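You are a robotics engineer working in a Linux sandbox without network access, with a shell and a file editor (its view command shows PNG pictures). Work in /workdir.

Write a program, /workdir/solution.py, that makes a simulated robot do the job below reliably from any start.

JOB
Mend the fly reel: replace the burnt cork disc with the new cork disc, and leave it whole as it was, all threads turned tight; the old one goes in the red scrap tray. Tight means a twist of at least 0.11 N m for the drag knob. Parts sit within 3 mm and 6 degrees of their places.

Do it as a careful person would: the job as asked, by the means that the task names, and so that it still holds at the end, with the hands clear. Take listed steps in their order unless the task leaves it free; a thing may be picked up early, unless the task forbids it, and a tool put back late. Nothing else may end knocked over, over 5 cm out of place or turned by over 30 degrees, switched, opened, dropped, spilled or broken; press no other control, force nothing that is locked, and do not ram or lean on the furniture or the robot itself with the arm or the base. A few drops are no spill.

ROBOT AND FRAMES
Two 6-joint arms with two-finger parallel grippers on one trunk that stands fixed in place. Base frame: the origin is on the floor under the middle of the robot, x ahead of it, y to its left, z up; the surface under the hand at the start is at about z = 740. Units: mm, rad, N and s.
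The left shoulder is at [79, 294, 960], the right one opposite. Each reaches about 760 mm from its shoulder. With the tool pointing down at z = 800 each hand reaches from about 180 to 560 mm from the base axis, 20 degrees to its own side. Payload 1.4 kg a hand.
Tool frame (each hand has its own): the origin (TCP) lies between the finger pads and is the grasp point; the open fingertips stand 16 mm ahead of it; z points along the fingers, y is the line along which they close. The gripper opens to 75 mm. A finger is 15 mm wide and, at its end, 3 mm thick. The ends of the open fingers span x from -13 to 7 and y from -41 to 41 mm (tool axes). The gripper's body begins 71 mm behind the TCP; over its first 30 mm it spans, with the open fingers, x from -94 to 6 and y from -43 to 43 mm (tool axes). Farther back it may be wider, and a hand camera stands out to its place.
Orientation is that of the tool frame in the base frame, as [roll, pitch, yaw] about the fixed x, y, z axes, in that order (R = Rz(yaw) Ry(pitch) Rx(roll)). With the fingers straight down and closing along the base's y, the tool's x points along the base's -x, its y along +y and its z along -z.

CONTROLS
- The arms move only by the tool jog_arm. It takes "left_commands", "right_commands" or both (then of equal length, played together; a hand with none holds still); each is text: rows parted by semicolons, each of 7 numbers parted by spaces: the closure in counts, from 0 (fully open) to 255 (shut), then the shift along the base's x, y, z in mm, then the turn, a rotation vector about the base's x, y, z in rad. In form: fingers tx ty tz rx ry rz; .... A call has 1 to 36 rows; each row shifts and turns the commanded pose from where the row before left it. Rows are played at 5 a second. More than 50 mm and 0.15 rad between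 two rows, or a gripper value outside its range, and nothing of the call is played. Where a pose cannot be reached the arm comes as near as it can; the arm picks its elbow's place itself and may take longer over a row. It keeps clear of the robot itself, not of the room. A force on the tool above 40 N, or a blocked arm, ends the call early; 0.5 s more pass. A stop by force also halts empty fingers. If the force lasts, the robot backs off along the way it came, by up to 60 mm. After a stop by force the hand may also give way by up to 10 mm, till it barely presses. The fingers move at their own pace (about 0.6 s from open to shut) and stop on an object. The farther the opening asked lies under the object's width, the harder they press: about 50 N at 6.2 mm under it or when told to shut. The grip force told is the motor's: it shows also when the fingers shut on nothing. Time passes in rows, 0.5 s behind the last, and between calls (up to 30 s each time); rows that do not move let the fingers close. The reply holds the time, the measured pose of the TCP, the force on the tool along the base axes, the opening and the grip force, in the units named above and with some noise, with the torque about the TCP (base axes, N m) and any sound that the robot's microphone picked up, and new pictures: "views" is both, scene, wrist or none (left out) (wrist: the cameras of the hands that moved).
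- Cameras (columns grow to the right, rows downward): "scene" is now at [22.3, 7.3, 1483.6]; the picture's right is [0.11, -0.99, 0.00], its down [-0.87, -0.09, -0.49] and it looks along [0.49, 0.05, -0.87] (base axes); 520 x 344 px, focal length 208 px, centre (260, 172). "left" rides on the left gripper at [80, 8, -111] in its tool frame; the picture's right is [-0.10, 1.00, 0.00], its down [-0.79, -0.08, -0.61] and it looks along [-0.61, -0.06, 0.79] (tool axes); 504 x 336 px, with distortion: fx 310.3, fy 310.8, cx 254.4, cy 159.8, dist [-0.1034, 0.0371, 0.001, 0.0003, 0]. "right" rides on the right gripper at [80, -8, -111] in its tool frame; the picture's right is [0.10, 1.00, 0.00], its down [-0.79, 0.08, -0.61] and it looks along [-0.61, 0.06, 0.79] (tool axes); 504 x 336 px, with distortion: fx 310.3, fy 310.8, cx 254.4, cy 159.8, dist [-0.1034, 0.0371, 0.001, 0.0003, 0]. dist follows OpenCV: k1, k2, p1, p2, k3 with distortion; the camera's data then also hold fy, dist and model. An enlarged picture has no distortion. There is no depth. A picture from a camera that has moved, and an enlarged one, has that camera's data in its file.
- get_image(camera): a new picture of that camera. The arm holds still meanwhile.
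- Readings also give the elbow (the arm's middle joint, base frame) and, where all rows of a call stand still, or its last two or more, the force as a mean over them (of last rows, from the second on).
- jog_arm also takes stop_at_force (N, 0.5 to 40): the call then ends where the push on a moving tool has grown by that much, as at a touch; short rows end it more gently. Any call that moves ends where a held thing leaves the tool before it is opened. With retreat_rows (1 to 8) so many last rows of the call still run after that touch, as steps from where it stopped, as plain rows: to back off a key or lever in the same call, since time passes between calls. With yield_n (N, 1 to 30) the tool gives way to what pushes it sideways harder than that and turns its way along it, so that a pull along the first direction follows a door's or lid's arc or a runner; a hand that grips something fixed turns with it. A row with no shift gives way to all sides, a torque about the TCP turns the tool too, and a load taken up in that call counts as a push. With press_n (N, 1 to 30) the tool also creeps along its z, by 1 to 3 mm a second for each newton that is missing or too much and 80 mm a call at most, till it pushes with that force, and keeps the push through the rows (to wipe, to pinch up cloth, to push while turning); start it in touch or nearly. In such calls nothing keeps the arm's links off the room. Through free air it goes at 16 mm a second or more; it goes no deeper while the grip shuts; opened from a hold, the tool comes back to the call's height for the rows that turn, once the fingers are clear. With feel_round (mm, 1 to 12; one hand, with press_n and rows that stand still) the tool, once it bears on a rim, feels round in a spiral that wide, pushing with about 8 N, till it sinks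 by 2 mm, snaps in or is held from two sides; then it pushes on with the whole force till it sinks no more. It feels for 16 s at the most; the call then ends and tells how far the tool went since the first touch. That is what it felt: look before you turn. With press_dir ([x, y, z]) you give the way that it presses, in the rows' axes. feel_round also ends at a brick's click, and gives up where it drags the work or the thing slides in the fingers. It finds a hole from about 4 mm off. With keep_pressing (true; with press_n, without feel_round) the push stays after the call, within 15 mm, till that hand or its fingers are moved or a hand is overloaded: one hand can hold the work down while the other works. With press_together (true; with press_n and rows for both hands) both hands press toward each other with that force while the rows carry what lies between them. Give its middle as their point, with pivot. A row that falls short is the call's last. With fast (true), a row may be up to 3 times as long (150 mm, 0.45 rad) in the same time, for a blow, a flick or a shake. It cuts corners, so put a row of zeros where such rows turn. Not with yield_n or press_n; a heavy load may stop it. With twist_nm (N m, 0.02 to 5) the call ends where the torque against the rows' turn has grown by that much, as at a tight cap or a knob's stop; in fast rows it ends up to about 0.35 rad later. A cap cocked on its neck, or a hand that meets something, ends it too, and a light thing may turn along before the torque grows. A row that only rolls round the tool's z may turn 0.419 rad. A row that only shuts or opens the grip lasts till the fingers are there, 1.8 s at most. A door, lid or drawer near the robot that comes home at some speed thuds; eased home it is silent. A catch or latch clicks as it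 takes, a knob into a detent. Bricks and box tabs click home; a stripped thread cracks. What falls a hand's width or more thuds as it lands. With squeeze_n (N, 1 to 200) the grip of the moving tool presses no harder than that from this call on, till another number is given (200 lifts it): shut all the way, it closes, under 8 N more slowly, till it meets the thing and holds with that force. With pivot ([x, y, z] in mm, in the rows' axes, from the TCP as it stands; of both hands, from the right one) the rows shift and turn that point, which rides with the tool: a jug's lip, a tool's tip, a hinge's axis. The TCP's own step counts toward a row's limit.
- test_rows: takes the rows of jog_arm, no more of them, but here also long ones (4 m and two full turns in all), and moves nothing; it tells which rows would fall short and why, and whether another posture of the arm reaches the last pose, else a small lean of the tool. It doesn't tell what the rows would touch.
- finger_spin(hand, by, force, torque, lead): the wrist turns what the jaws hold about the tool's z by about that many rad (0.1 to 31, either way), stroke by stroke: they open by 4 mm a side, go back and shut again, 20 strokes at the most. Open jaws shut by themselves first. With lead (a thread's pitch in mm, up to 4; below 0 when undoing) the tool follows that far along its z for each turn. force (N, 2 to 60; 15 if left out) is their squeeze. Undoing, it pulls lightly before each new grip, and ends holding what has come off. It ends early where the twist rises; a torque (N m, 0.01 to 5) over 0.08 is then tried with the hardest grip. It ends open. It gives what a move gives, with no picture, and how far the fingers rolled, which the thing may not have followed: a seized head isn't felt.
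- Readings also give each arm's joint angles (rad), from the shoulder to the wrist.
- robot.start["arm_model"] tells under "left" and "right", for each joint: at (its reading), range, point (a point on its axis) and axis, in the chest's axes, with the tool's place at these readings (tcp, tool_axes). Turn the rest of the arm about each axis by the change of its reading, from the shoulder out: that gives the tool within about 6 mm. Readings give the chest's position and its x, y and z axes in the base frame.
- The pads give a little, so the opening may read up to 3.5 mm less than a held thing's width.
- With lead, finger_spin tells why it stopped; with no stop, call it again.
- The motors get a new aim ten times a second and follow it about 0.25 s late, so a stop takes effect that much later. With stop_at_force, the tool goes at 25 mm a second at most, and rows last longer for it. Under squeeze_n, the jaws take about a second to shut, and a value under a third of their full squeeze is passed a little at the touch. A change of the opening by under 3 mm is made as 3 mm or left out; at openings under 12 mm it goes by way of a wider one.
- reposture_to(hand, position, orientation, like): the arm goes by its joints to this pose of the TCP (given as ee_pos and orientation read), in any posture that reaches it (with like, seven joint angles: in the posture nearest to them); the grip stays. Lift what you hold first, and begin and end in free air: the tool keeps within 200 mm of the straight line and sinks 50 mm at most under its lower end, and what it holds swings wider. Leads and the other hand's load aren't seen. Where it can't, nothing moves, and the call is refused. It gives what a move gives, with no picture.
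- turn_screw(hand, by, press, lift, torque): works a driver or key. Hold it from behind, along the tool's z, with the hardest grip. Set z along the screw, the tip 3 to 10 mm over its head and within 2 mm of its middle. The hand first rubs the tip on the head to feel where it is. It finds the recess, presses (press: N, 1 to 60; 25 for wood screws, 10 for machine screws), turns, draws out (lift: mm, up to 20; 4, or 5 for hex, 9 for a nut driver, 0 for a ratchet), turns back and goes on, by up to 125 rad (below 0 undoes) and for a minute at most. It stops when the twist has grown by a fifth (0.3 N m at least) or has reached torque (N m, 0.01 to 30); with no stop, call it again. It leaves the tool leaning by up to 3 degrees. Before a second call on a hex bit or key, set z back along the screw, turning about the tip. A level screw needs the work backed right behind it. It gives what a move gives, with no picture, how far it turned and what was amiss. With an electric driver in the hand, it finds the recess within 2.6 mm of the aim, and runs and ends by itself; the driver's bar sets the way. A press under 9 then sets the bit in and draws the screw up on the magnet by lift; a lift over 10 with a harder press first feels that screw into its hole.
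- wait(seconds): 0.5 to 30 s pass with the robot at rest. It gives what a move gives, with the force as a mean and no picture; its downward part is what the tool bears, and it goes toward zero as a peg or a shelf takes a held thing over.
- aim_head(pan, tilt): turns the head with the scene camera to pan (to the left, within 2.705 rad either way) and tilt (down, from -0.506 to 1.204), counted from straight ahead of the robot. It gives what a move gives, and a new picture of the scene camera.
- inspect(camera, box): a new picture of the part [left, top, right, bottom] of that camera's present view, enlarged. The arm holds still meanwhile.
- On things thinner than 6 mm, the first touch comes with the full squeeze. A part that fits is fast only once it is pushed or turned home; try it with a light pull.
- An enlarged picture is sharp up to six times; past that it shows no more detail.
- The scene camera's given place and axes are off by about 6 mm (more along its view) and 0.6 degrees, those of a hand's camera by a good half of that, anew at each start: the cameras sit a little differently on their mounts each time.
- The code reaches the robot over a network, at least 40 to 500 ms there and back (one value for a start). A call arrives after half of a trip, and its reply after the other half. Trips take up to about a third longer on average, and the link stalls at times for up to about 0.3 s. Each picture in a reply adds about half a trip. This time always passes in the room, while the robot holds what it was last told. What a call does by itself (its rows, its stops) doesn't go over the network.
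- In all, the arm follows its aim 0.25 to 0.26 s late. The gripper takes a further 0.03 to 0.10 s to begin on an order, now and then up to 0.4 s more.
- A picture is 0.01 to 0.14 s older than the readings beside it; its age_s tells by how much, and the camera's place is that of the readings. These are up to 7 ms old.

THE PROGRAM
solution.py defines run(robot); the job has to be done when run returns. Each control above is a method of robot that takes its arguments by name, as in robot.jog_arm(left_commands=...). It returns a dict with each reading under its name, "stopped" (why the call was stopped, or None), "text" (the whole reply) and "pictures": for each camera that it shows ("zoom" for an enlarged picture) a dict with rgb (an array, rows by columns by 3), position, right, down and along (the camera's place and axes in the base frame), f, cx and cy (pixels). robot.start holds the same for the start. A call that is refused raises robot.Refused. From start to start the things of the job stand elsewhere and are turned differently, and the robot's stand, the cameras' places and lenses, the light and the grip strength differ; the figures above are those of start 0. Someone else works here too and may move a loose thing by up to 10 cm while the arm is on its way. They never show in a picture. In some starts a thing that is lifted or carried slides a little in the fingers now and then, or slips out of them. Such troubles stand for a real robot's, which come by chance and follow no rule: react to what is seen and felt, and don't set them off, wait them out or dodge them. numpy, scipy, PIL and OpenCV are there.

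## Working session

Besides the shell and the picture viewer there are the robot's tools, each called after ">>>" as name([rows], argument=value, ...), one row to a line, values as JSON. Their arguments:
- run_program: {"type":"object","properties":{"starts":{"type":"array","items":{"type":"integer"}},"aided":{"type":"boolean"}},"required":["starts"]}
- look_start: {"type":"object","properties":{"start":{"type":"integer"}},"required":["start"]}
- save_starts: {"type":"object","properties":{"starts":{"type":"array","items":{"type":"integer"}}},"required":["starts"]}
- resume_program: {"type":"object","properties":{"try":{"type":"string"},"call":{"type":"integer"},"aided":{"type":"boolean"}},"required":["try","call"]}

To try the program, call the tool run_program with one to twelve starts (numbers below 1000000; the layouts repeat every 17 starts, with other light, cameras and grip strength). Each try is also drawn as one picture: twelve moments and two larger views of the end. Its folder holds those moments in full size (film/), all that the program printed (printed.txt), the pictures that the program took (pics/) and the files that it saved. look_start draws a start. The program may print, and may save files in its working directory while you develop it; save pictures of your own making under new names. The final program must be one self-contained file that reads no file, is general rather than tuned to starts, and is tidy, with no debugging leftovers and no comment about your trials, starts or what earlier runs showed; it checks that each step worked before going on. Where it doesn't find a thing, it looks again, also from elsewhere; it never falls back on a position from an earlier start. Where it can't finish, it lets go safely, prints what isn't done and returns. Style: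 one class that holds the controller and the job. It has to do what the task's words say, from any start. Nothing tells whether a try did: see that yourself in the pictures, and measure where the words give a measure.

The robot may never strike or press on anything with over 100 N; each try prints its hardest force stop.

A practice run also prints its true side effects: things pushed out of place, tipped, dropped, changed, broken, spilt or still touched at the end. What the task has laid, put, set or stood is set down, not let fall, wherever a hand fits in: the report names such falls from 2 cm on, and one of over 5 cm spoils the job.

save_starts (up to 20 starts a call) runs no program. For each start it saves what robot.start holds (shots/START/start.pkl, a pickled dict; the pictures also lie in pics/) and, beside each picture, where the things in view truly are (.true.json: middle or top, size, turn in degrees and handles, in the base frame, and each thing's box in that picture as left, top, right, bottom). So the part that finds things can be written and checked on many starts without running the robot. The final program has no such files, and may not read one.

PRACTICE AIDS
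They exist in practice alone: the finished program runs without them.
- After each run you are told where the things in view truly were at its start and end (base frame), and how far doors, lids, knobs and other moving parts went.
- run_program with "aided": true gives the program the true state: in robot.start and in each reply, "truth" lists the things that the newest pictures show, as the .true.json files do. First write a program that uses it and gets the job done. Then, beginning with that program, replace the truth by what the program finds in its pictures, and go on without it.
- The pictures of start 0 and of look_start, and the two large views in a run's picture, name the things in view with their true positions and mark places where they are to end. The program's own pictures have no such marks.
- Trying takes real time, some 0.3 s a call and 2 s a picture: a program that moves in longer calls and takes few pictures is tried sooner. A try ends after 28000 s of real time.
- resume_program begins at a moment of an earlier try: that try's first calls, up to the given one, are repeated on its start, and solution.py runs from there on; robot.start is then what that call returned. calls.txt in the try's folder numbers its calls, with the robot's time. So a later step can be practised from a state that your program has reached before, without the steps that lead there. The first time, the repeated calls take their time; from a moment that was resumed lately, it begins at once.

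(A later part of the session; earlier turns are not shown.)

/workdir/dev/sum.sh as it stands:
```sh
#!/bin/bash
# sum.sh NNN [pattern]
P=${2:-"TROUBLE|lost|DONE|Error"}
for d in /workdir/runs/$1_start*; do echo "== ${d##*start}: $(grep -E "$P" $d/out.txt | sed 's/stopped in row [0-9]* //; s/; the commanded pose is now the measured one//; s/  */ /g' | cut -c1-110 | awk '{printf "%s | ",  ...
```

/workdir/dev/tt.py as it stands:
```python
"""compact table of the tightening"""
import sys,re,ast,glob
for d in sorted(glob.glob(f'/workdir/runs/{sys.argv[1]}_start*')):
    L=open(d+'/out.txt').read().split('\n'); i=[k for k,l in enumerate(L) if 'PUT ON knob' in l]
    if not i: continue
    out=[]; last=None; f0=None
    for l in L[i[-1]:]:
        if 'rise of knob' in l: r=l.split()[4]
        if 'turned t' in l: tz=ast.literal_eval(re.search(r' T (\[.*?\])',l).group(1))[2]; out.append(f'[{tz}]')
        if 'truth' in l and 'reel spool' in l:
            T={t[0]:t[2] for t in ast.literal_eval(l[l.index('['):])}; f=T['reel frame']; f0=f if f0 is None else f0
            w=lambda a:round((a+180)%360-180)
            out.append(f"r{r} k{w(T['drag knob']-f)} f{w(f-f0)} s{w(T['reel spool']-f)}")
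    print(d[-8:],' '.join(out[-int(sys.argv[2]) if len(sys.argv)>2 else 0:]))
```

>>> run_program(starts=[4,6,13,14,15,16,27,22], aided=true)

```text
start 4: the program ran to its end; ended at 1523 s after 698 calls; force stops 0; side effects: none; picture: runs/018_start4/film.png
truly, at the start (base frame, mm): reel frame middle [349.0, 56.0, 769.0], turned -122.0 degrees; new cork disc middle [354.0, 342.0, 760.0], turned -102.0 degrees; reel spool middle [344.0, 60.0, 771.0], turned -122.0 degrees; drag knob middle [344.0, 60.0, 797.0], turned -122.0 degrees; red scrap tray top [416.0, -191.0, 744.0], turned 117.0 degrees; reel service board middle [406.0, 288.0, 750.0], turned -102.0 degrees; scrap tray middle [416.0, -191.0, 751.0], turned -63.0 degrees; leaflet middle [662.0, 95.0, 873.0], turned -96.0 degrees
truly, at the end (base frame, mm): reel frame middle [343.0, 86.0, 769.0], turned -155.0 degrees; new cork disc middle [340.0, 92.0, 756.0], turned 172.0 degrees; reel spool middle [340.0, 92.0, 771.0], turned -155.0 degrees; drag knob middle [340.0, 91.0, 797.0], turned 177.0 degrees; burnt cork disc middle [415.0, -194.0, 748.0], turned -153.0 degrees; red scrap tray top [416.0, -191.0, 744.0], turned 117.0 degrees; reel service board middle [406.0, 288.0, 750.0], turned -102.0 degrees; scrap tray middle [416.0, -191.0, 751.0], turned -63.0 degrees

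start 6: the program ran to its end; ended at 1225 s after 607 calls; force stops 0; side effects: none; picture: runs/018_start6/film.png
truly, at the start (base frame, mm): reel frame middle [385.0, 24.0, 769.0], turned -97.0 degrees; new cork disc middle [318.0, 286.0, 760.0], turned -85.0 degrees; reel spool middle [379.0, 25.0, 771.0], turned -97.0 degrees; drag knob middle [379.0, 25.0, 797.0], turned -97.0 degrees; red scrap tray top [432.0, -200.0, 744.0], turned 88.0 degrees; reel service board middle [383.0, 249.0, 750.0], turned -85.0 degrees; scrap tray middle [432.0, -200.0, 751.0], turned -92.0 degrees; leaflet middle [619.0, -8.0, 873.0], turned -92.0 degrees
truly, at the end (base frame, mm): reel frame middle [382.0, 33.0, 769.0], turned -104.0 degrees; new cork disc middle [377.0, 34.0, 756.0], turned -132.0 degrees; reel spool middle [377.0, 34.0, 771.0], turned -105.0 degrees; drag knob middle [377.0, 34.0, 797.0], turned -124.0 degrees; burnt cork disc middle [431.0, -202.0, 748.0], turned -124.0 degrees; red scrap tray top [432.0, -200.0, 744.0], turned 88.0 degrees; reel service board middle [383.0, 250.0, 750.0], turned -85.0 degrees; scrap tray middle [432.0, -200.0, 751.0], turned -92.0 degrees

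start 13: the program ran to its end; ended at 1410 s after 655 calls; force stops 0; side effects: none; picture: runs/018_start13/film.png
truly, at the start (base frame, mm): reel frame middle [417.0, -59.0, 769.0], turned -101.0 degrees; new cork disc middle [408.0, 263.0, 760.0], turned -90.0 degrees; reel spool middle [412.0, -58.0, 771.0], turned -101.0 degrees; drag knob middle [412.0, -58.0, 797.0], turned -101.0 degrees; red scrap tray top [506.0, -217.0, 744.0], turned 110.0 degrees; scrap tray middle [506.0, -217.0, 751.0], turned -70.0 degrees; reel service board middle [470.0, 220.0, 750.0], turned -90.0 degrees; leaflet middle [707.0, -62.0, 873.0], turned -88.0 degrees
truly, at the end (base frame, mm): reel frame middle [400.0, -63.0, 769.0], turned -116.0 degrees; new cork disc middle [394.0, -61.0, 756.0], turned -141.0 degrees; reel spool middle [395.0, -61.0, 771.0], turned -117.0 degrees; drag knob middle [395.0, -61.0, 797.0], turned -157.0 degrees; burnt cork disc middle [505.0, -222.0, 748.0], turned -124.0 degrees; red scrap tray top [506.0, -220.0, 744.0], turned 110.0 degrees; reel service board middle [469.0, 220.0, 750.0], turned -90.0 degrees

start 14: the program ran to its end; ended at 1192 s after 595 calls; force stops 0; side effects: none; picture: runs/018_start14/film.png
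truly, at the start (base frame, mm): reel frame middle [353.0, -81.0, 769.0], turned -43.0 degrees; new cork disc middle [347.0, 258.0, 760.0], turned -76.0 degrees; reel spool middle [349.0, -86.0, 771.0], turned -43.0 degrees; drag knob middle [349.0, -86.0, 797.0], turned -43.0 degrees; red scrap tray top [465.0, -281.0, 744.0], turned 88.0 degrees; scrap tray middle [465.0, -281.0, 751.0], turned -92.0 degrees; reel service board middle [418.0, 232.0, 750.0], turned -76.0 degrees; leaflet middle [666.0, -29.0, 873.0], turned -96.0 degrees
truly, at the end (base frame, mm): reel frame middle [339.0, -89.0, 769.0], turned -66.0 degrees; new cork disc middle [334.0, -91.0, 756.0], turned -148.0 degrees; reel spool middle [334.0, -91.0, 771.0], turned -66.0 degrees; drag knob middle [334.0, -91.0, 797.0], turned -91.0 degrees; burnt cork disc middle [464.0, -282.0, 748.0], turned -72.0 degrees; red scrap tray top [465.0, -281.0, 744.0], turned 88.0 degrees; reel service board middle [418.0, 233.0, 750.0], turned -76.0 degrees; scrap tray middle [465.0, -281.0, 751.0], turned -92.0 degrees

start 15: the program ran to its end; ended at 1202 s after 610 calls; force stops 0; side effects: none; picture: runs/018_start15/film.png
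truly, at the start (base frame, mm): reel frame middle [347.0, -108.0, 769.0], turned -97.0 degrees; new cork disc middle [399.0, 263.0, 760.0], turned -90.0 degrees; reel spool middle [341.0, -108.0, 771.0], turned -97.0 degrees; drag knob middle [341.0, -108.0, 797.0], turned -97.0 degrees; red scrap tray top [495.0, -320.0, 744.0], turned 54.0 degrees; scrap tray middle [495.0, -320.0, 751.0], turned -126.0 degrees; reel service board middle [461.0, 221.0, 750.0], turned -90.0 degrees
truly, at the end (base frame, mm): reel frame middle [334.0, -104.0, 769.0], turned -106.0 degrees; new cork disc middle [329.0, -103.0, 756.0], turned -155.0 degrees; reel spool middle [328.0, -103.0, 771.0], turned -107.0 degrees; drag knob middle [328.0, -103.0, 797.0], turned -126.0 degrees; burnt cork disc middle [497.0, -319.0, 748.0], turned -126.0 degrees; red scrap tray top [495.0, -317.0, 744.0], turned 54.0 degrees; scrap tray middle [495.0, -317.0, 751.0], turned -126.0 degrees; reel service board middle [461.0, 221.0, 750.0], turned -90.0 degrees

start 16: the program ran to its end; ended at 1288 s after 639 calls; force stops 0; side effects: none; picture: runs/018_start16/film.png
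truly, at the start (base frame, mm): reel frame middle [480.0, 82.0, 769.0], turned -85.0 degrees; new cork disc middle [387.0, 427.0, 760.0], turned -106.0 degrees; reel spool middle [474.0, 82.0, 771.0], turned -85.0 degrees; drag knob middle [474.0, 82.0, 797.0], turned -85.0 degrees; red scrap tray top [509.0, -133.0, 744.0], turned 91.0 degrees; reel service board middle [435.0, 369.0, 750.0], turned -106.0 degrees; scrap tray middle [509.0, -133.0, 751.0], turned -89.0 degrees
truly, at the end (base frame, mm): reel frame middle [481.0, 95.0, 769.0], turned -104.0 degrees; new cork disc middle [475.0, 96.0, 756.0], turned 175.0 degrees; reel spool middle [476.0, 96.0, 771.0], turned -104.0 degrees; drag knob middle [475.0, 96.0, 797.0], turned -130.0 degrees; burnt cork disc middle [507.0, -134.0, 748.0], turned -73.0 degrees; red scrap tray top [509.0, -133.0, 744.0], turned 91.0 degrees; reel service board middle [435.0, 369.0, 750.0], turned -106.0 degrees

start 27: the program ran to its end; ended at 1514 s after 716 calls; force stops 0; side effects: none; picture: runs/018_start27/film.png
truly, at the start (base frame, mm): reel frame middle [459.0, -54.0, 769.0], turned -109.0 degrees; new cork disc middle [361.0, 289.0, 760.0], turned -99.0 degrees; reel spool middle [453.0, -52.0, 771.0], turned -109.0 degrees; drag knob middle [453.0, -52.0, 797.0], turned -109.0 degrees; red scrap tray top [474.0, -254.0, 744.0], turned 117.0 degrees; reel service board middle [416.0, 238.0, 750.0], turned -99.0 degrees; scrap tray middle [474.0, -254.0, 751.0], turned -63.0 degrees; leaflet middle [661.0, -51.0, 873.0], turned -90.0 degrees
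truly, at the end (base frame, mm): reel frame middle [446.0, -64.0, 769.0], turned -123.0 degrees; new cork disc middle [442.0, -61.0, 756.0], turned -128.0 degrees; reel spool middle [441.0, -61.0, 771.0], turned -124.0 degrees; drag knob middle [441.0, -61.0, 797.0], turned -155.0 degrees; burnt cork disc middle [474.0, -258.0, 748.0], turned -133.0 degrees; red scrap tray top [474.0, -254.0, 744.0], turned 117.0 degrees; reel service board middle [416.0, 238.0, 750.0], turned -99.0 degrees; scrap tray middle [474.0, -254.0, 751.0], turned -63.0 degrees

start 22: the program ran to its end; ended at 1283 s after 640 calls; force stops 0; side effects: none; picture: runs/018_start22/film.png
truly, at the start (base frame, mm): reel frame middle [450.0, -130.0, 769.0], turned -60.0 degrees; new cork disc middle [386.0, 196.0, 760.0], turned -93.0 degrees; reel spool middle [445.0, -133.0, 771.0], turned -60.0 degrees; drag knob middle [445.0, -133.0, 797.0], turned -60.0 degrees; red scrap tray top [446.0, -297.0, 744.0], turned 87.0 degrees; scrap tray middle [446.0, -297.0, 751.0], turned -93.0 degrees; reel service board middle [445.0, 151.0, 750.0], turned -93.0 degrees; leaflet middle [706.0, 48.0, 873.0], turned -94.0 degrees
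truly, at the end (base frame, mm): reel frame middle [447.0, -140.0, 769.0], turned -74.0 degrees; new cork disc middle [441.0, -142.0, 756.0], turned -127.0 degrees; reel spool middle [441.0, -142.0, 771.0], turned -74.0 degrees; drag knob middle [441.0, -142.0, 797.0], turned -106.0 degrees; burnt cork disc middle [448.0, -299.0, 748.0], turned -81.0 degrees; red scrap tray top [446.0, -298.0, 744.0], turned 87.0 degrees; scrap tray middle [446.0, -298.0, 751.0], turned -93.0 degrees
```

```bash
cd /workdir && dev/sum.sh 018 | head -60 && python3 dev/tt.py 018 11 | head -60
```

```text
== 13: 421 TROUBLE (right hand): the held thing left the tool | 422 TROUBLE the knob has slipped out of the fingers | 424 lost knob [ 297.86 -134.42 740. ] [400.81 -64.63 740.57] | 651 DONE | 
== 14: 592 DONE | 
== 15: 335 TROUBLE the plate is no longer where it was | 607 DONE | 
== 16: 636 DONE | 
== 22: 637 DONE | 
== 27: 713 DONE | 
== 4: 694 DONE | 
== 6: 260 TROUBLE the plate does not sit straight in the fingers | 604 DONE | 
_start13 r0.16 k5 f-1 s-1 [0.11] r0.14 k-11 f-1 s-1 [0.16] r0.07 k-25 f-3 s0 [0.25] r0.14 k-36 f-4 s-1 [0.19] r0.14 k-36 f-6 s-1 [0.26] r0.19 k-41 f-17 s-1
_start14 r0.76 k35 f-4 s0 [0.11] r0.62 k19 f-4 s0 [0.11] r0.65 k3 f-5 s0 [0.18] r0.59 k-11 f-6 s0 [0.26] r0.64 k-23 f-10 s0 [0.27] r0.61 k-25 f-24 s0
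_start15 r0.25 k51 f-7 s0 [0.04] r0.34 k35 f-8 s1 [0.06] r0.31 k18 f-8 s0 [0.07] r0.31 k2 f-9 s0 [0.16] r0.27 k-9 f-10 s0 [0.25] r0.27 k-20 f-15 s-1
_start16 r-0.38 k21 f-6 s-1 [0.05] r-0.38 k5 f-6 s-1 [0.13] r-0.38 k-10 f-7 s-1 [0.2] r-0.37 k-21 f-8 s-1 [0.09] r-0.37 k-23 f-9 s-1 [0.26] r-0.51 k-26 f-22 s0
_start22 r-0.45 k32 f-2 s1 [0.05] r-0.56 k15 f-2 s0 [0.14] r-0.57 k1 f-3 s0 [0.16] r-0.56 k-14 f-4 s0 [0.24] r-0.57 k-27 f-5 s0 [0.27] r-0.49 k-32 f-16 s0
_start27 r0.81 k29 f-1 s0 [0.11] r0.4 k12 f-1 s-1 [0.1] r0.4 k-3 f-1 s-1 [0.13] r0.38 k-18 f-3 s0 [0.27] r0.38 k-30 f-4 s-1 [0.31] r0.5 k-32 f-16 s-1
8_start4 r1.06 k34 f-25 s1 [0.03] r0.93 k18 f-25 s0 [0.05] r0.94 k3 f-26 s1 [0.14] r0.98 k-12 f-27 s1 [0.21] r0.86 k-28 f-29 s0 [0.19] r0.59 k-28 f-37 s0
8_start6 r0.49 k-128 f-1 s-1 [0.02] r0.08 k38 f-2 s-1 [0.07] r0.1 k21 f-2 s-1 [0.1] r0.01 k5 f-2 s-1 [0.18] r-0.05 k-10 f-4 s-1 [0.18] r-0.06 k-20 f-9 s-1
```

```bash
cd /workdir && wc dev/job.py && sed -n 1,380p dev/job.py
```

```text
 1097  6753 56702 dev/job.py
"""Mends the fly reel: takes it apart, swaps the cork disc and puts it together again.

Lengths are in mm. A pose is a 4 x 4 matrix in the base frame; that of a thing lies at the middle of its underside.
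A shape lists the edges that a thing shows, as rings (x, y, radius, z), lines and flanks (radius, low, high), and the
upright cylinders (x, y, radius, low, high) that hide edges.
"""
import cv2
import numpy as np
from numpy.linalg import inv, norm
from scipy.spatial.transform import Rotation


def turn(vector):
    return cv2.Rodrigues(np.asarray(vector, float))[0]


def turn_of(matrix):
    return Rotation.from_matrix(matrix).as_rotvec()


def pose(rotation=np.eye(3), place=(0, 0, 0)):
    result = np.eye(4)
    result[:3, :3], result[:3, 3] = rotation, place
    return result


def upright(place, yaw=0.0):
    return pose(turn([0, 0, yaw]), place)


def shifted(frame, by):
    return pose(frame[:3, :3], frame[:3, 3] + by)


def carry(frame, points):
    return points @ frame[:3, :3].T + frame[:3, 3]


def squared(columns):
    u, _, v = np.linalg.svd(columns)
    return u @ v


def yaw_of(frame):
    return np.arctan2(frame[1, 0] - frame[0, 1], frame[0, 0] + frame[1, 1])


def wrap(angle):
    return (angle + np.pi) % (2 * np.pi) - np.pi


def arc(radius, z, degrees):
    return [(radius * np.cos(angle), radius * np.sin(angle), z) for angle in np.radians(degrees)]


TABLE = 740.0
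UP = np.array([0.0, 0.0, 1.0])
STIFFNESS = np.array([80.0, 80, 80, 10, 10, 10])
FINGER = np.array([[-6.4, 0, 14.7], [4.7, 0, 15.9], [6.2, 2.6, 16.0], [6.4, 7.5, -11.8], [6.7, 15.85, -32.4]])
FINGER_BACK = np.array([[7.0, 36, -65], [-60, 0, -62], [-15, 0, 0]])
SPINDLE = 58.0
THREAD = 6.0
STROKE = 3.4
TIGHT = 0.11
TRIES = 6
TRAY_FLOOR = 4.0
REACH = 515.0
SURE = 0.55
CELL = 2.5
GRID = np.stack(np.meshgrid(np.arange(120, 680, CELL), np.arange(-595, 595, CELL), TABLE, indexing='ij'), -1)[:, :, 0]

FRAME = dict(
    rings=[(0, 0, 52, 3), (0, 0, 2, SPINDLE)], flanks=[(3.9, 13, 46), (3, 49, 56)],
    lines=[arc(radius, 34, degrees) for radius in (48, 52) for degrees in (range(50, 131, 10), range(260, 281, 10))]
    + [arc(48, 3, [degrees]) + arc(48, 34, [degrees]) for degrees in (50, 130, 260, 280)],
    solids=[(0, 0, 4, 0, 47), (0, 0, 3, 0, 57)])
CORK = dict(rings=[(0, 0, 20.9, 7.6), (0, 0, 21, 0.4), (0, 0, 5.95, 8)], solids=[(0, 0, 21, 0.3, 7.7)])
PLATE = dict(rings=[(0, 0, 19.7, 2.8), (0, 0, 10.1, 11.4), (0, 0, 5, 11.4)],
             solids=[(0, 0, 19.5, 0, 2.8), (0, 0, 10, 0, 11.4)])
SPOOL = dict(
    rings=[(0, 0, 46, 27), (0, 0, 17, 38.3), (-35.6, 0, 4.6, 30.2), (35.1, 0, 5, 44.3)]
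    + [(x, y, 5.5, z) for x, y, z in arc(35, 27, range(18, 360, 36))],
    solids=[(0, 0, 46, 24, 27), (0, 0, 46, 0, 2.6), (0, 0, 42, 0, 27), (0, 0, 17, 27, 38.3), (35.1, 0, 5, 27, 44.3),
            (-35.6, 0, 4.6, 27, 30.2)])
KNOB = dict(rings=[(0, 0, 9.14, 18), (0, 0, 12.9, 18)], solids=[(0, 0, 13, 6, 18), (0, 0, 10, 0, 6)])

# seat: height of the underside on the reel; grip: height of the TCP over the underside; width: at the grip.
PARTS = {
    'burnt cork': dict(shape=CORK, seat=12.0, grip=17.2, width=42, squeeze=16),
    'new cork': dict(shape=CORK, seat=12.0, grip=17.2, width=42, squeeze=16),
    'plate': dict(shape=PLATE, seat=20.0, grip=20.0, width=20, squeeze=30),
    'spool': dict(shape=SPOOL, seat=8.4, grip=44.5, width=34, squeeze=40),
    'knob': dict(shape=KNOB, seat=47.7, grip=20.5, width=27.5, squeeze=30),
}
RADIUS = {'burnt cork': 21, 'new cork': 21, 'plate': 20, 'spool': 46, 'knob': 14, 'reel': 56, 'tray': 66}


class ReelMender:
    def __init__(self, robot):
        self.robot = robot
        self.now = robot.start
        self.hands = ('left', 'right')
        chest = pose(squared(np.array(self.now['chest axes']).T), self.now['chest position'])
        self.arm, self.given_mount = {}, {}
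        for hand in self.hands:
            model = robot.start['arm_model'][hand]
            real = [i for i, axis in enumerate(model['axis']) if any(axis)]
            axes = np.array(model['axis'])[real] @ chest[:3, :3].T
            self.arm[hand] = dict(
                real=real, at=np.array(model['at'])[real], range=np.array(model['range'])[real],
                points=carry(chest, np.array(model['point'])[real]), axes=axes / norm(axes, axis=1)[:, None],
                tool=chest @ pose(squared(np.array(model['tool_axes']).T), model['tcp']))
            self.given_mount[hand] = inv(self.read_pose(hand)) @ self.given_camera(self.now['pictures'][hand])
        self.mount = dict(self.given_mount)
        self.offsets = {hand: np.zeros(6) for hand in self.hands}
        self.shift = {hand: np.zeros(3) for hand in self.hands}
        self.closure = {hand: 0 for hand in self.hands}
        self.head = self.given_camera(self.now['pictures']['scene'])
        self.hand = None
        self.held, self.hold = None, None
        self.stack = ['burnt cork', 'plate', 'spool', 'knob']
        self.places = {}
        self.rise = 0.0
        self.calibrated = set()
        self.lean = 0.0
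        self.frame_yaw = None
        self.room = None

    def call(self, name, **arguments):
        try:
            reply = getattr(self.robot, name)(**arguments)
        except self.robot.Refused as refusal:
            raise RuntimeError(f'{name} was refused: {refusal}') from None
        if 'left_ee_pos' in reply:
            self.now = reply
        return reply

    # ---- kinematics

    def chain(self, angles):
        """The tool's pose and the joints' axes and points at these joint angles."""
        arm = self.arm[self.hand]
        frame, axes, points = np.eye(4), [], []
        for axis, point, angle in zip(arm['axes'], arm['points'], angles - arm['at']):
            axes.append(frame[:3, :3] @ axis)
            points.append(carry(frame, point))
            rotation = turn(axis * angle)
            frame = frame @ pose(rotation, point - rotation @ point)
        return frame @ arm['tool'], np.array(axes), np.array(points)

    def solve(self, tool, angles):
        for _ in range(40):
            frame, axes, points = self.chain(angles)
            miss = np.r_[tool[:3, 3] - frame[:3, 3], 200 * turn_of(tool[:3, :3] @ frame[:3, :3].T)]
            if norm(miss) < 0.01:
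                return angles
            jacobian = np.c_[np.cross(axes, frame[:3, 3] - points), 200 * axes]
            step = np.linalg.solve(jacobian @ jacobian.T + 4 * np.eye(6), jacobian @ miss)
            angles = angles + step * min(1, 0.4 / abs(step).max())
        return None

    def read_pose(self, hand):
        return pose(Rotation.from_euler('xyz', self.now[hand + '_orientation']).as_matrix(), self.now[hand + '_ee_pos'])

    def read_angles(self, tool=None):
        rough = np.array(self.now[self.hand + '_joint angles'])[self.arm[self.hand]['real']]
        fine = self.solve(self.read_pose(self.hand) if tool is None else tool, rough)
        return rough if fine is None else fine

    def true_chain(self, angles):
        """As chain, for motor angles, with the arm's calibrated errors."""
        tool, axes, points = self.chain(angles + self.offsets[self.hand])
        return shifted(tool, self.shift[self.hand]), axes, points + self.shift[self.hand]

    def true_solve(self, tool, angles):
        found = self.solve(shifted(tool, -self.shift[self.hand]), angles + self.offsets[self.hand])
        return None if found is None else found - self.offsets[self.hand]

    def tool(self):
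        return self.true_chain(self.read_angles())[0]

    def gap(self):
        return self.now[self.hand + '_finger_gap']

    def shoulder(self, hand):
        return self.arm[hand]['points'][0][:2]

    def bearing(self, place):
        x, y = place[:2] - self.shoulder(self.hand)
        return np.arctan2(y, x)

    def away(self, hand, place):
        return norm(place[..., :2] - self.shoulder(hand), axis=-1)

    def lean_for(self, *places):
        """How far the fingers have to lean outward to work at all of these places."""
        return float(np.clip((max(self.away(self.hand, place) for place in places) - 455) / 240, 0, 0.4))

    def posture(self, tool, bend=0.3):
        """Motor angles for a true pose with the elbow bent at least so much, or None."""
        arm = self.arm[self.hand]
        out = self.bearing(tool[:3, 3])
        swing = wrap(out - self.bearing(arm['tool'][:3, 3])) * arm['axes'][0][2]
        roll = wrap(self.heading(tool) - out) * np.sign(arm['axes'][5][2])
        angles = self.true_solve(tool, np.array([arm['at'][0] + swing, 0.6, 1.4, 1.0, 1.57, roll]))
        if angles is None:
            return None
        low, high = arm['range'].T
        return angles if angles[2] > bend and np.all(abs(2 * angles - low - high) < high - low - bend / 5) else None

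    @staticmethod
    def downward(place, heading, lean=0.0):
        """A tool pose with the fingers down, the camera looking along the heading and the fingers leaning that way."""
        return pose(turn(UP * heading) @ turn([0, -lean, 0]) @ np.diag([-1.0, 1, -1]), place)

    @staticmethod
    def heading(tool):
        return np.arctan2(-tool[0, 1], tool[1, 1])

    # ---- moving

    def play(self, rows, **options):
        for first in range(0, len(rows), 36):
            text = ';'.join(f'{self.closure[self.hand]} ' + ' '.join(f'{v:.5f}' for v in row) for row in rows[first:first + 36])
            stopped = self.call('jog_arm', **{self.hand + '_commands': text}, **options)['stopped']
            if stopped or self.lost():
                raise RuntimeError(stopped or f'the {self.held} has slipped out of the fingers')

    def lost(self):
        return self.held is not None and self.gap() < 2

    @staticmethod
    def steps(poses):
        rows = []
        for before, after in zip(poses[:-1], poses[1:]):
            row = np.r_[after[:3, 3] - before[:3, 3], turn_of(after[:3, :3] @ before[:3, :3].T)]
            parts = int(np.ceil(max(norm(row[:3]) / 45, norm(row[3:]) / 0.145, 1e-6)))
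            rows += [row / parts] * parts
        return rows

    def move(self, tool, step=30.0):
        """Takes the tool smoothly and straight to a true pose, and lets the arm swing out."""
        first, last = self.read_angles(), self.posture(tool)
        if last is None:
            raise RuntimeError(f'the {self.hand} hand does not reach {tool[:3, 3].round()}')
        here = self.tool()
        way = tool[:3, 3] - here[:3, 3]
        count = 2 + int(1.4 * max(norm(way) / step, norm(turn_of(tool[:3, :3] @ here[:3, :3].T)) / 0.12, abs(last - first)[5] / 0.13))
        poses = [self.chain(first)[0]]
        for share in np.sin(np.arange(1, count + 1) / count * np.pi / 2) ** 2:
            angles = first + (last - first) * share
            straight = self.true_solve(pose(self.true_chain(angles)[0][:3, :3], here[:3, 3] + way * share), angles)
            poses.append(self.chain(angles if straight is None else straight)[0])
        self.play(self.steps(poses + poses[-1:] * (2 if last[2] > 1.1 else 5)))

    def settle(self, tool, within=0.9):
        """Goes to a pose in free air and trims away what friction leaves over."""
        self.travel(tool)
        for share in (0.9, 0.7, 0.6, 0.6):
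            here = self.tool()
            miss = tool[:3, 3] - here[:3, 3]
            if norm(miss * [1, 1, 0.6]) < within and norm(turn_of(tool[:3, :3] @ here[:3, :3].T)) < 0.012 * within:
                break
            self.move(shifted(tool, (share - 1) * miss), 10)

    def cruise(self):
        """The height of the TCP at which the fingers and their load are clear of all things."""
        return SPINDLE + 12 + (self.hold[2, 3] if self.held else 24)

    def lift(self, height, step=15.0):
        """Takes the tool straight up until it is at least this high over the table."""
        start = self.tool()
        for _ in range(4):
            if self.tool()[2, 3] > TABLE + height - 4:
                break
            self.move(shifted(start, UP * (TABLE + height - start[2, 3])), step)

    def travel(self, tool):
        """Goes to a pose by way of a height that is clear of all things."""
        if norm((tool - self.tool())[:2, 3]) > 12:
            self.lift(self.cruise())
            if tool[2, 3] < TABLE + self.cruise() - 4:
                self.move(shifted(tool, UP * (TABLE + self.cruise() - tool[2, 3])), 20 if self.held else 30)
        self.move(tool, 30 if tool[2, 3] > TABLE + 88 and not self.held else 15)

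    def loaded(self, angles, push):
        """The pose to command so that the tool, blocked at these motor angles, pushes down with this force."""
        tool, axes, points = self.chain(angles)
        torques = np.cross(axes, tool[:3, 3] - points)[:, 2] * push / 1000
        return self.chain(angles - torques / STIFFNESS)[0]

    def twist(self, angle, push, rise=0.0, pace=0.13):
        """Turns the tool about the vertical while it pushes down; gives the torque that it then meets."""
        angles, tool = self.read_angles(), self.tool()
        poses = [self.loaded(angles, push * share) for share in (0, 0.5, 1, 1)]
        count = int(np.ceil(abs(angle) / pace))
        for share in np.arange(1, count + 1) / count:
            angles = self.true_solve(pose(turn(UP * angle * share) @ tool[:3, :3], tool[:3, 3] + UP * rise * share), angles)
            if angles is None:
                raise RuntimeError(f'the {self.hand} hand does not reach the end of its turn')
            poses.append(self.loaded(angles, push))
        self.play(self.steps(poses + poses[-1:] * 3))
        torque = self.now[self.hand + '_torque'][2]
        self.show('turned')  #DEV
        self.play(self.steps([self.loaded(angles, push * share) for share in (1, 0.5, 0)]))
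        return torque

    def fingers(self, gap, **options):
        self.closure[self.hand] = int(np.clip(round(255 * (1 - gap / 75.2)), 0, 255))
        self.play([np.zeros(6)] * 2, **options)

    def park(self):
        self.lift(self.cruise())
        x, y = self.shoulder(self.hand)
        self.move(self.downward([x + 190, y + 200 * np.sign(y), TABLE + 260], 0.8 * np.sign(y)), 40)

    def use(self, hand):
        """Changes to a hand; the other one gets out of its way."""
        if self.hand not in (None, hand):
            self.park()
        self.hand = hand

    # ---- pictures

    @staticmethod
    def given_camera(picture):
        return pose(squared(np.c_[picture['right'], picture['down'], picture['along']]), picture['position'])

    @staticmethod
    def project(view, points):
        local = carry(inv(view['camera']), np.atleast_2d(points))
        return view['centre'] + view['f'] * local[..., :2] / local[..., 2:]

    def view(self, picture, on_hand):
        """A picture with its slopes, its calibrated camera and the mask of what the fingers leave free."""
        smooth = cv2.GaussianBlur(np.sqrt(picture['rgb'].astype(np.float32) * 255), (0, 0), 0.8)
        view = dict(rgb=picture['rgb'], f=picture['f'], centre=np.array([picture['cx'], picture['cy']]),
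                    camera=self.given_camera(picture), free=np.ones(smooth.shape[:2], np.uint8),
                    slopes=(cv2.Sobel(smooth, -1, 1, 0) / 8, cv2.Sobel(smooth, -1, 0, 1) / 8))
        if on_hand:
            view['angles'] = self.read_angles(view['camera'] @ inv(self.given_mount[self.hand]))
            view['tool'] = self.true_chain(view['angles'])[0]
            view['camera'] = view['tool'] @ self.mount[self.hand]
            for side in (-1, 1):
                corners = (np.r_[FINGER, FINGER_BACK] + [0, self.gap() / 2, 0]) * [1, side, 1]
                view = self.masked(view, carry(view['tool'], corners))
        return view

    def masked(self, view, corners):
        mask = np.zeros_like(view['free'])
        cv2.fillPoly(mask, [self.project(view, corners).round().astype(np.int32)], 1)
        return dict(view, free=view['free'] & (1 - cv2.dilate(mask, np.ones((7, 7), np.uint8))))

    def past_held(self, view):
        """The view without what the held part covers."""
        for x, y, radius, low, high in PARTS[self.held]['shape']['solids'] if self.held else ():
            points = np.array(arc(radius + 1, low, range(0, 360, 15)) + arc(radius + 1, high, range(0, 360, 15))) + [x, y, 0]
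            points = carry(view['tool'] @ self.hold, points)
            hull = cv2.convexHull(self.project(view, points).astype(np.float32), returnPoints=False)
            view = self.masked(view, points[hull.ravel()])
        return view

    def enlarge(self, place, radius, scene=False):
        """An enlarged picture that shows a ball of this radius round a place."""
        camera = 'scene' if scene else self.hand
        whole = self.robot.start['pictures'][camera]
        local = carry(inv(self.head if scene else self.tool() @ self.mount[camera]), place)
        size = np.array(whole['rgb'].shape[1::-1], float)
        half = size / 2 * np.clip(2 * whole['f'] * max(radius, 42) / local[2] / size[1], 1 / 6, 1)
        slope = local[:2] / local[2]
        slope = slope * (1 + whole.get('dist', [0])[0] * min(slope @ slope, 1))
        middle = np.clip([whole['cx'], whole['cy']] + whole['f'] * slope, half, size - half)
        box = [int(v) for v in np.r_[middle - half, middle + half].round()]
        return self.view(self.call('inspect', camera=camera, box=box)['pictures']['zoom'], not scene)

    # ---- fitting shapes

    @staticmethod
    def hidden(points, eye, solids):
        result, sight = np.zeros(len(points), bool), eye - points
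```

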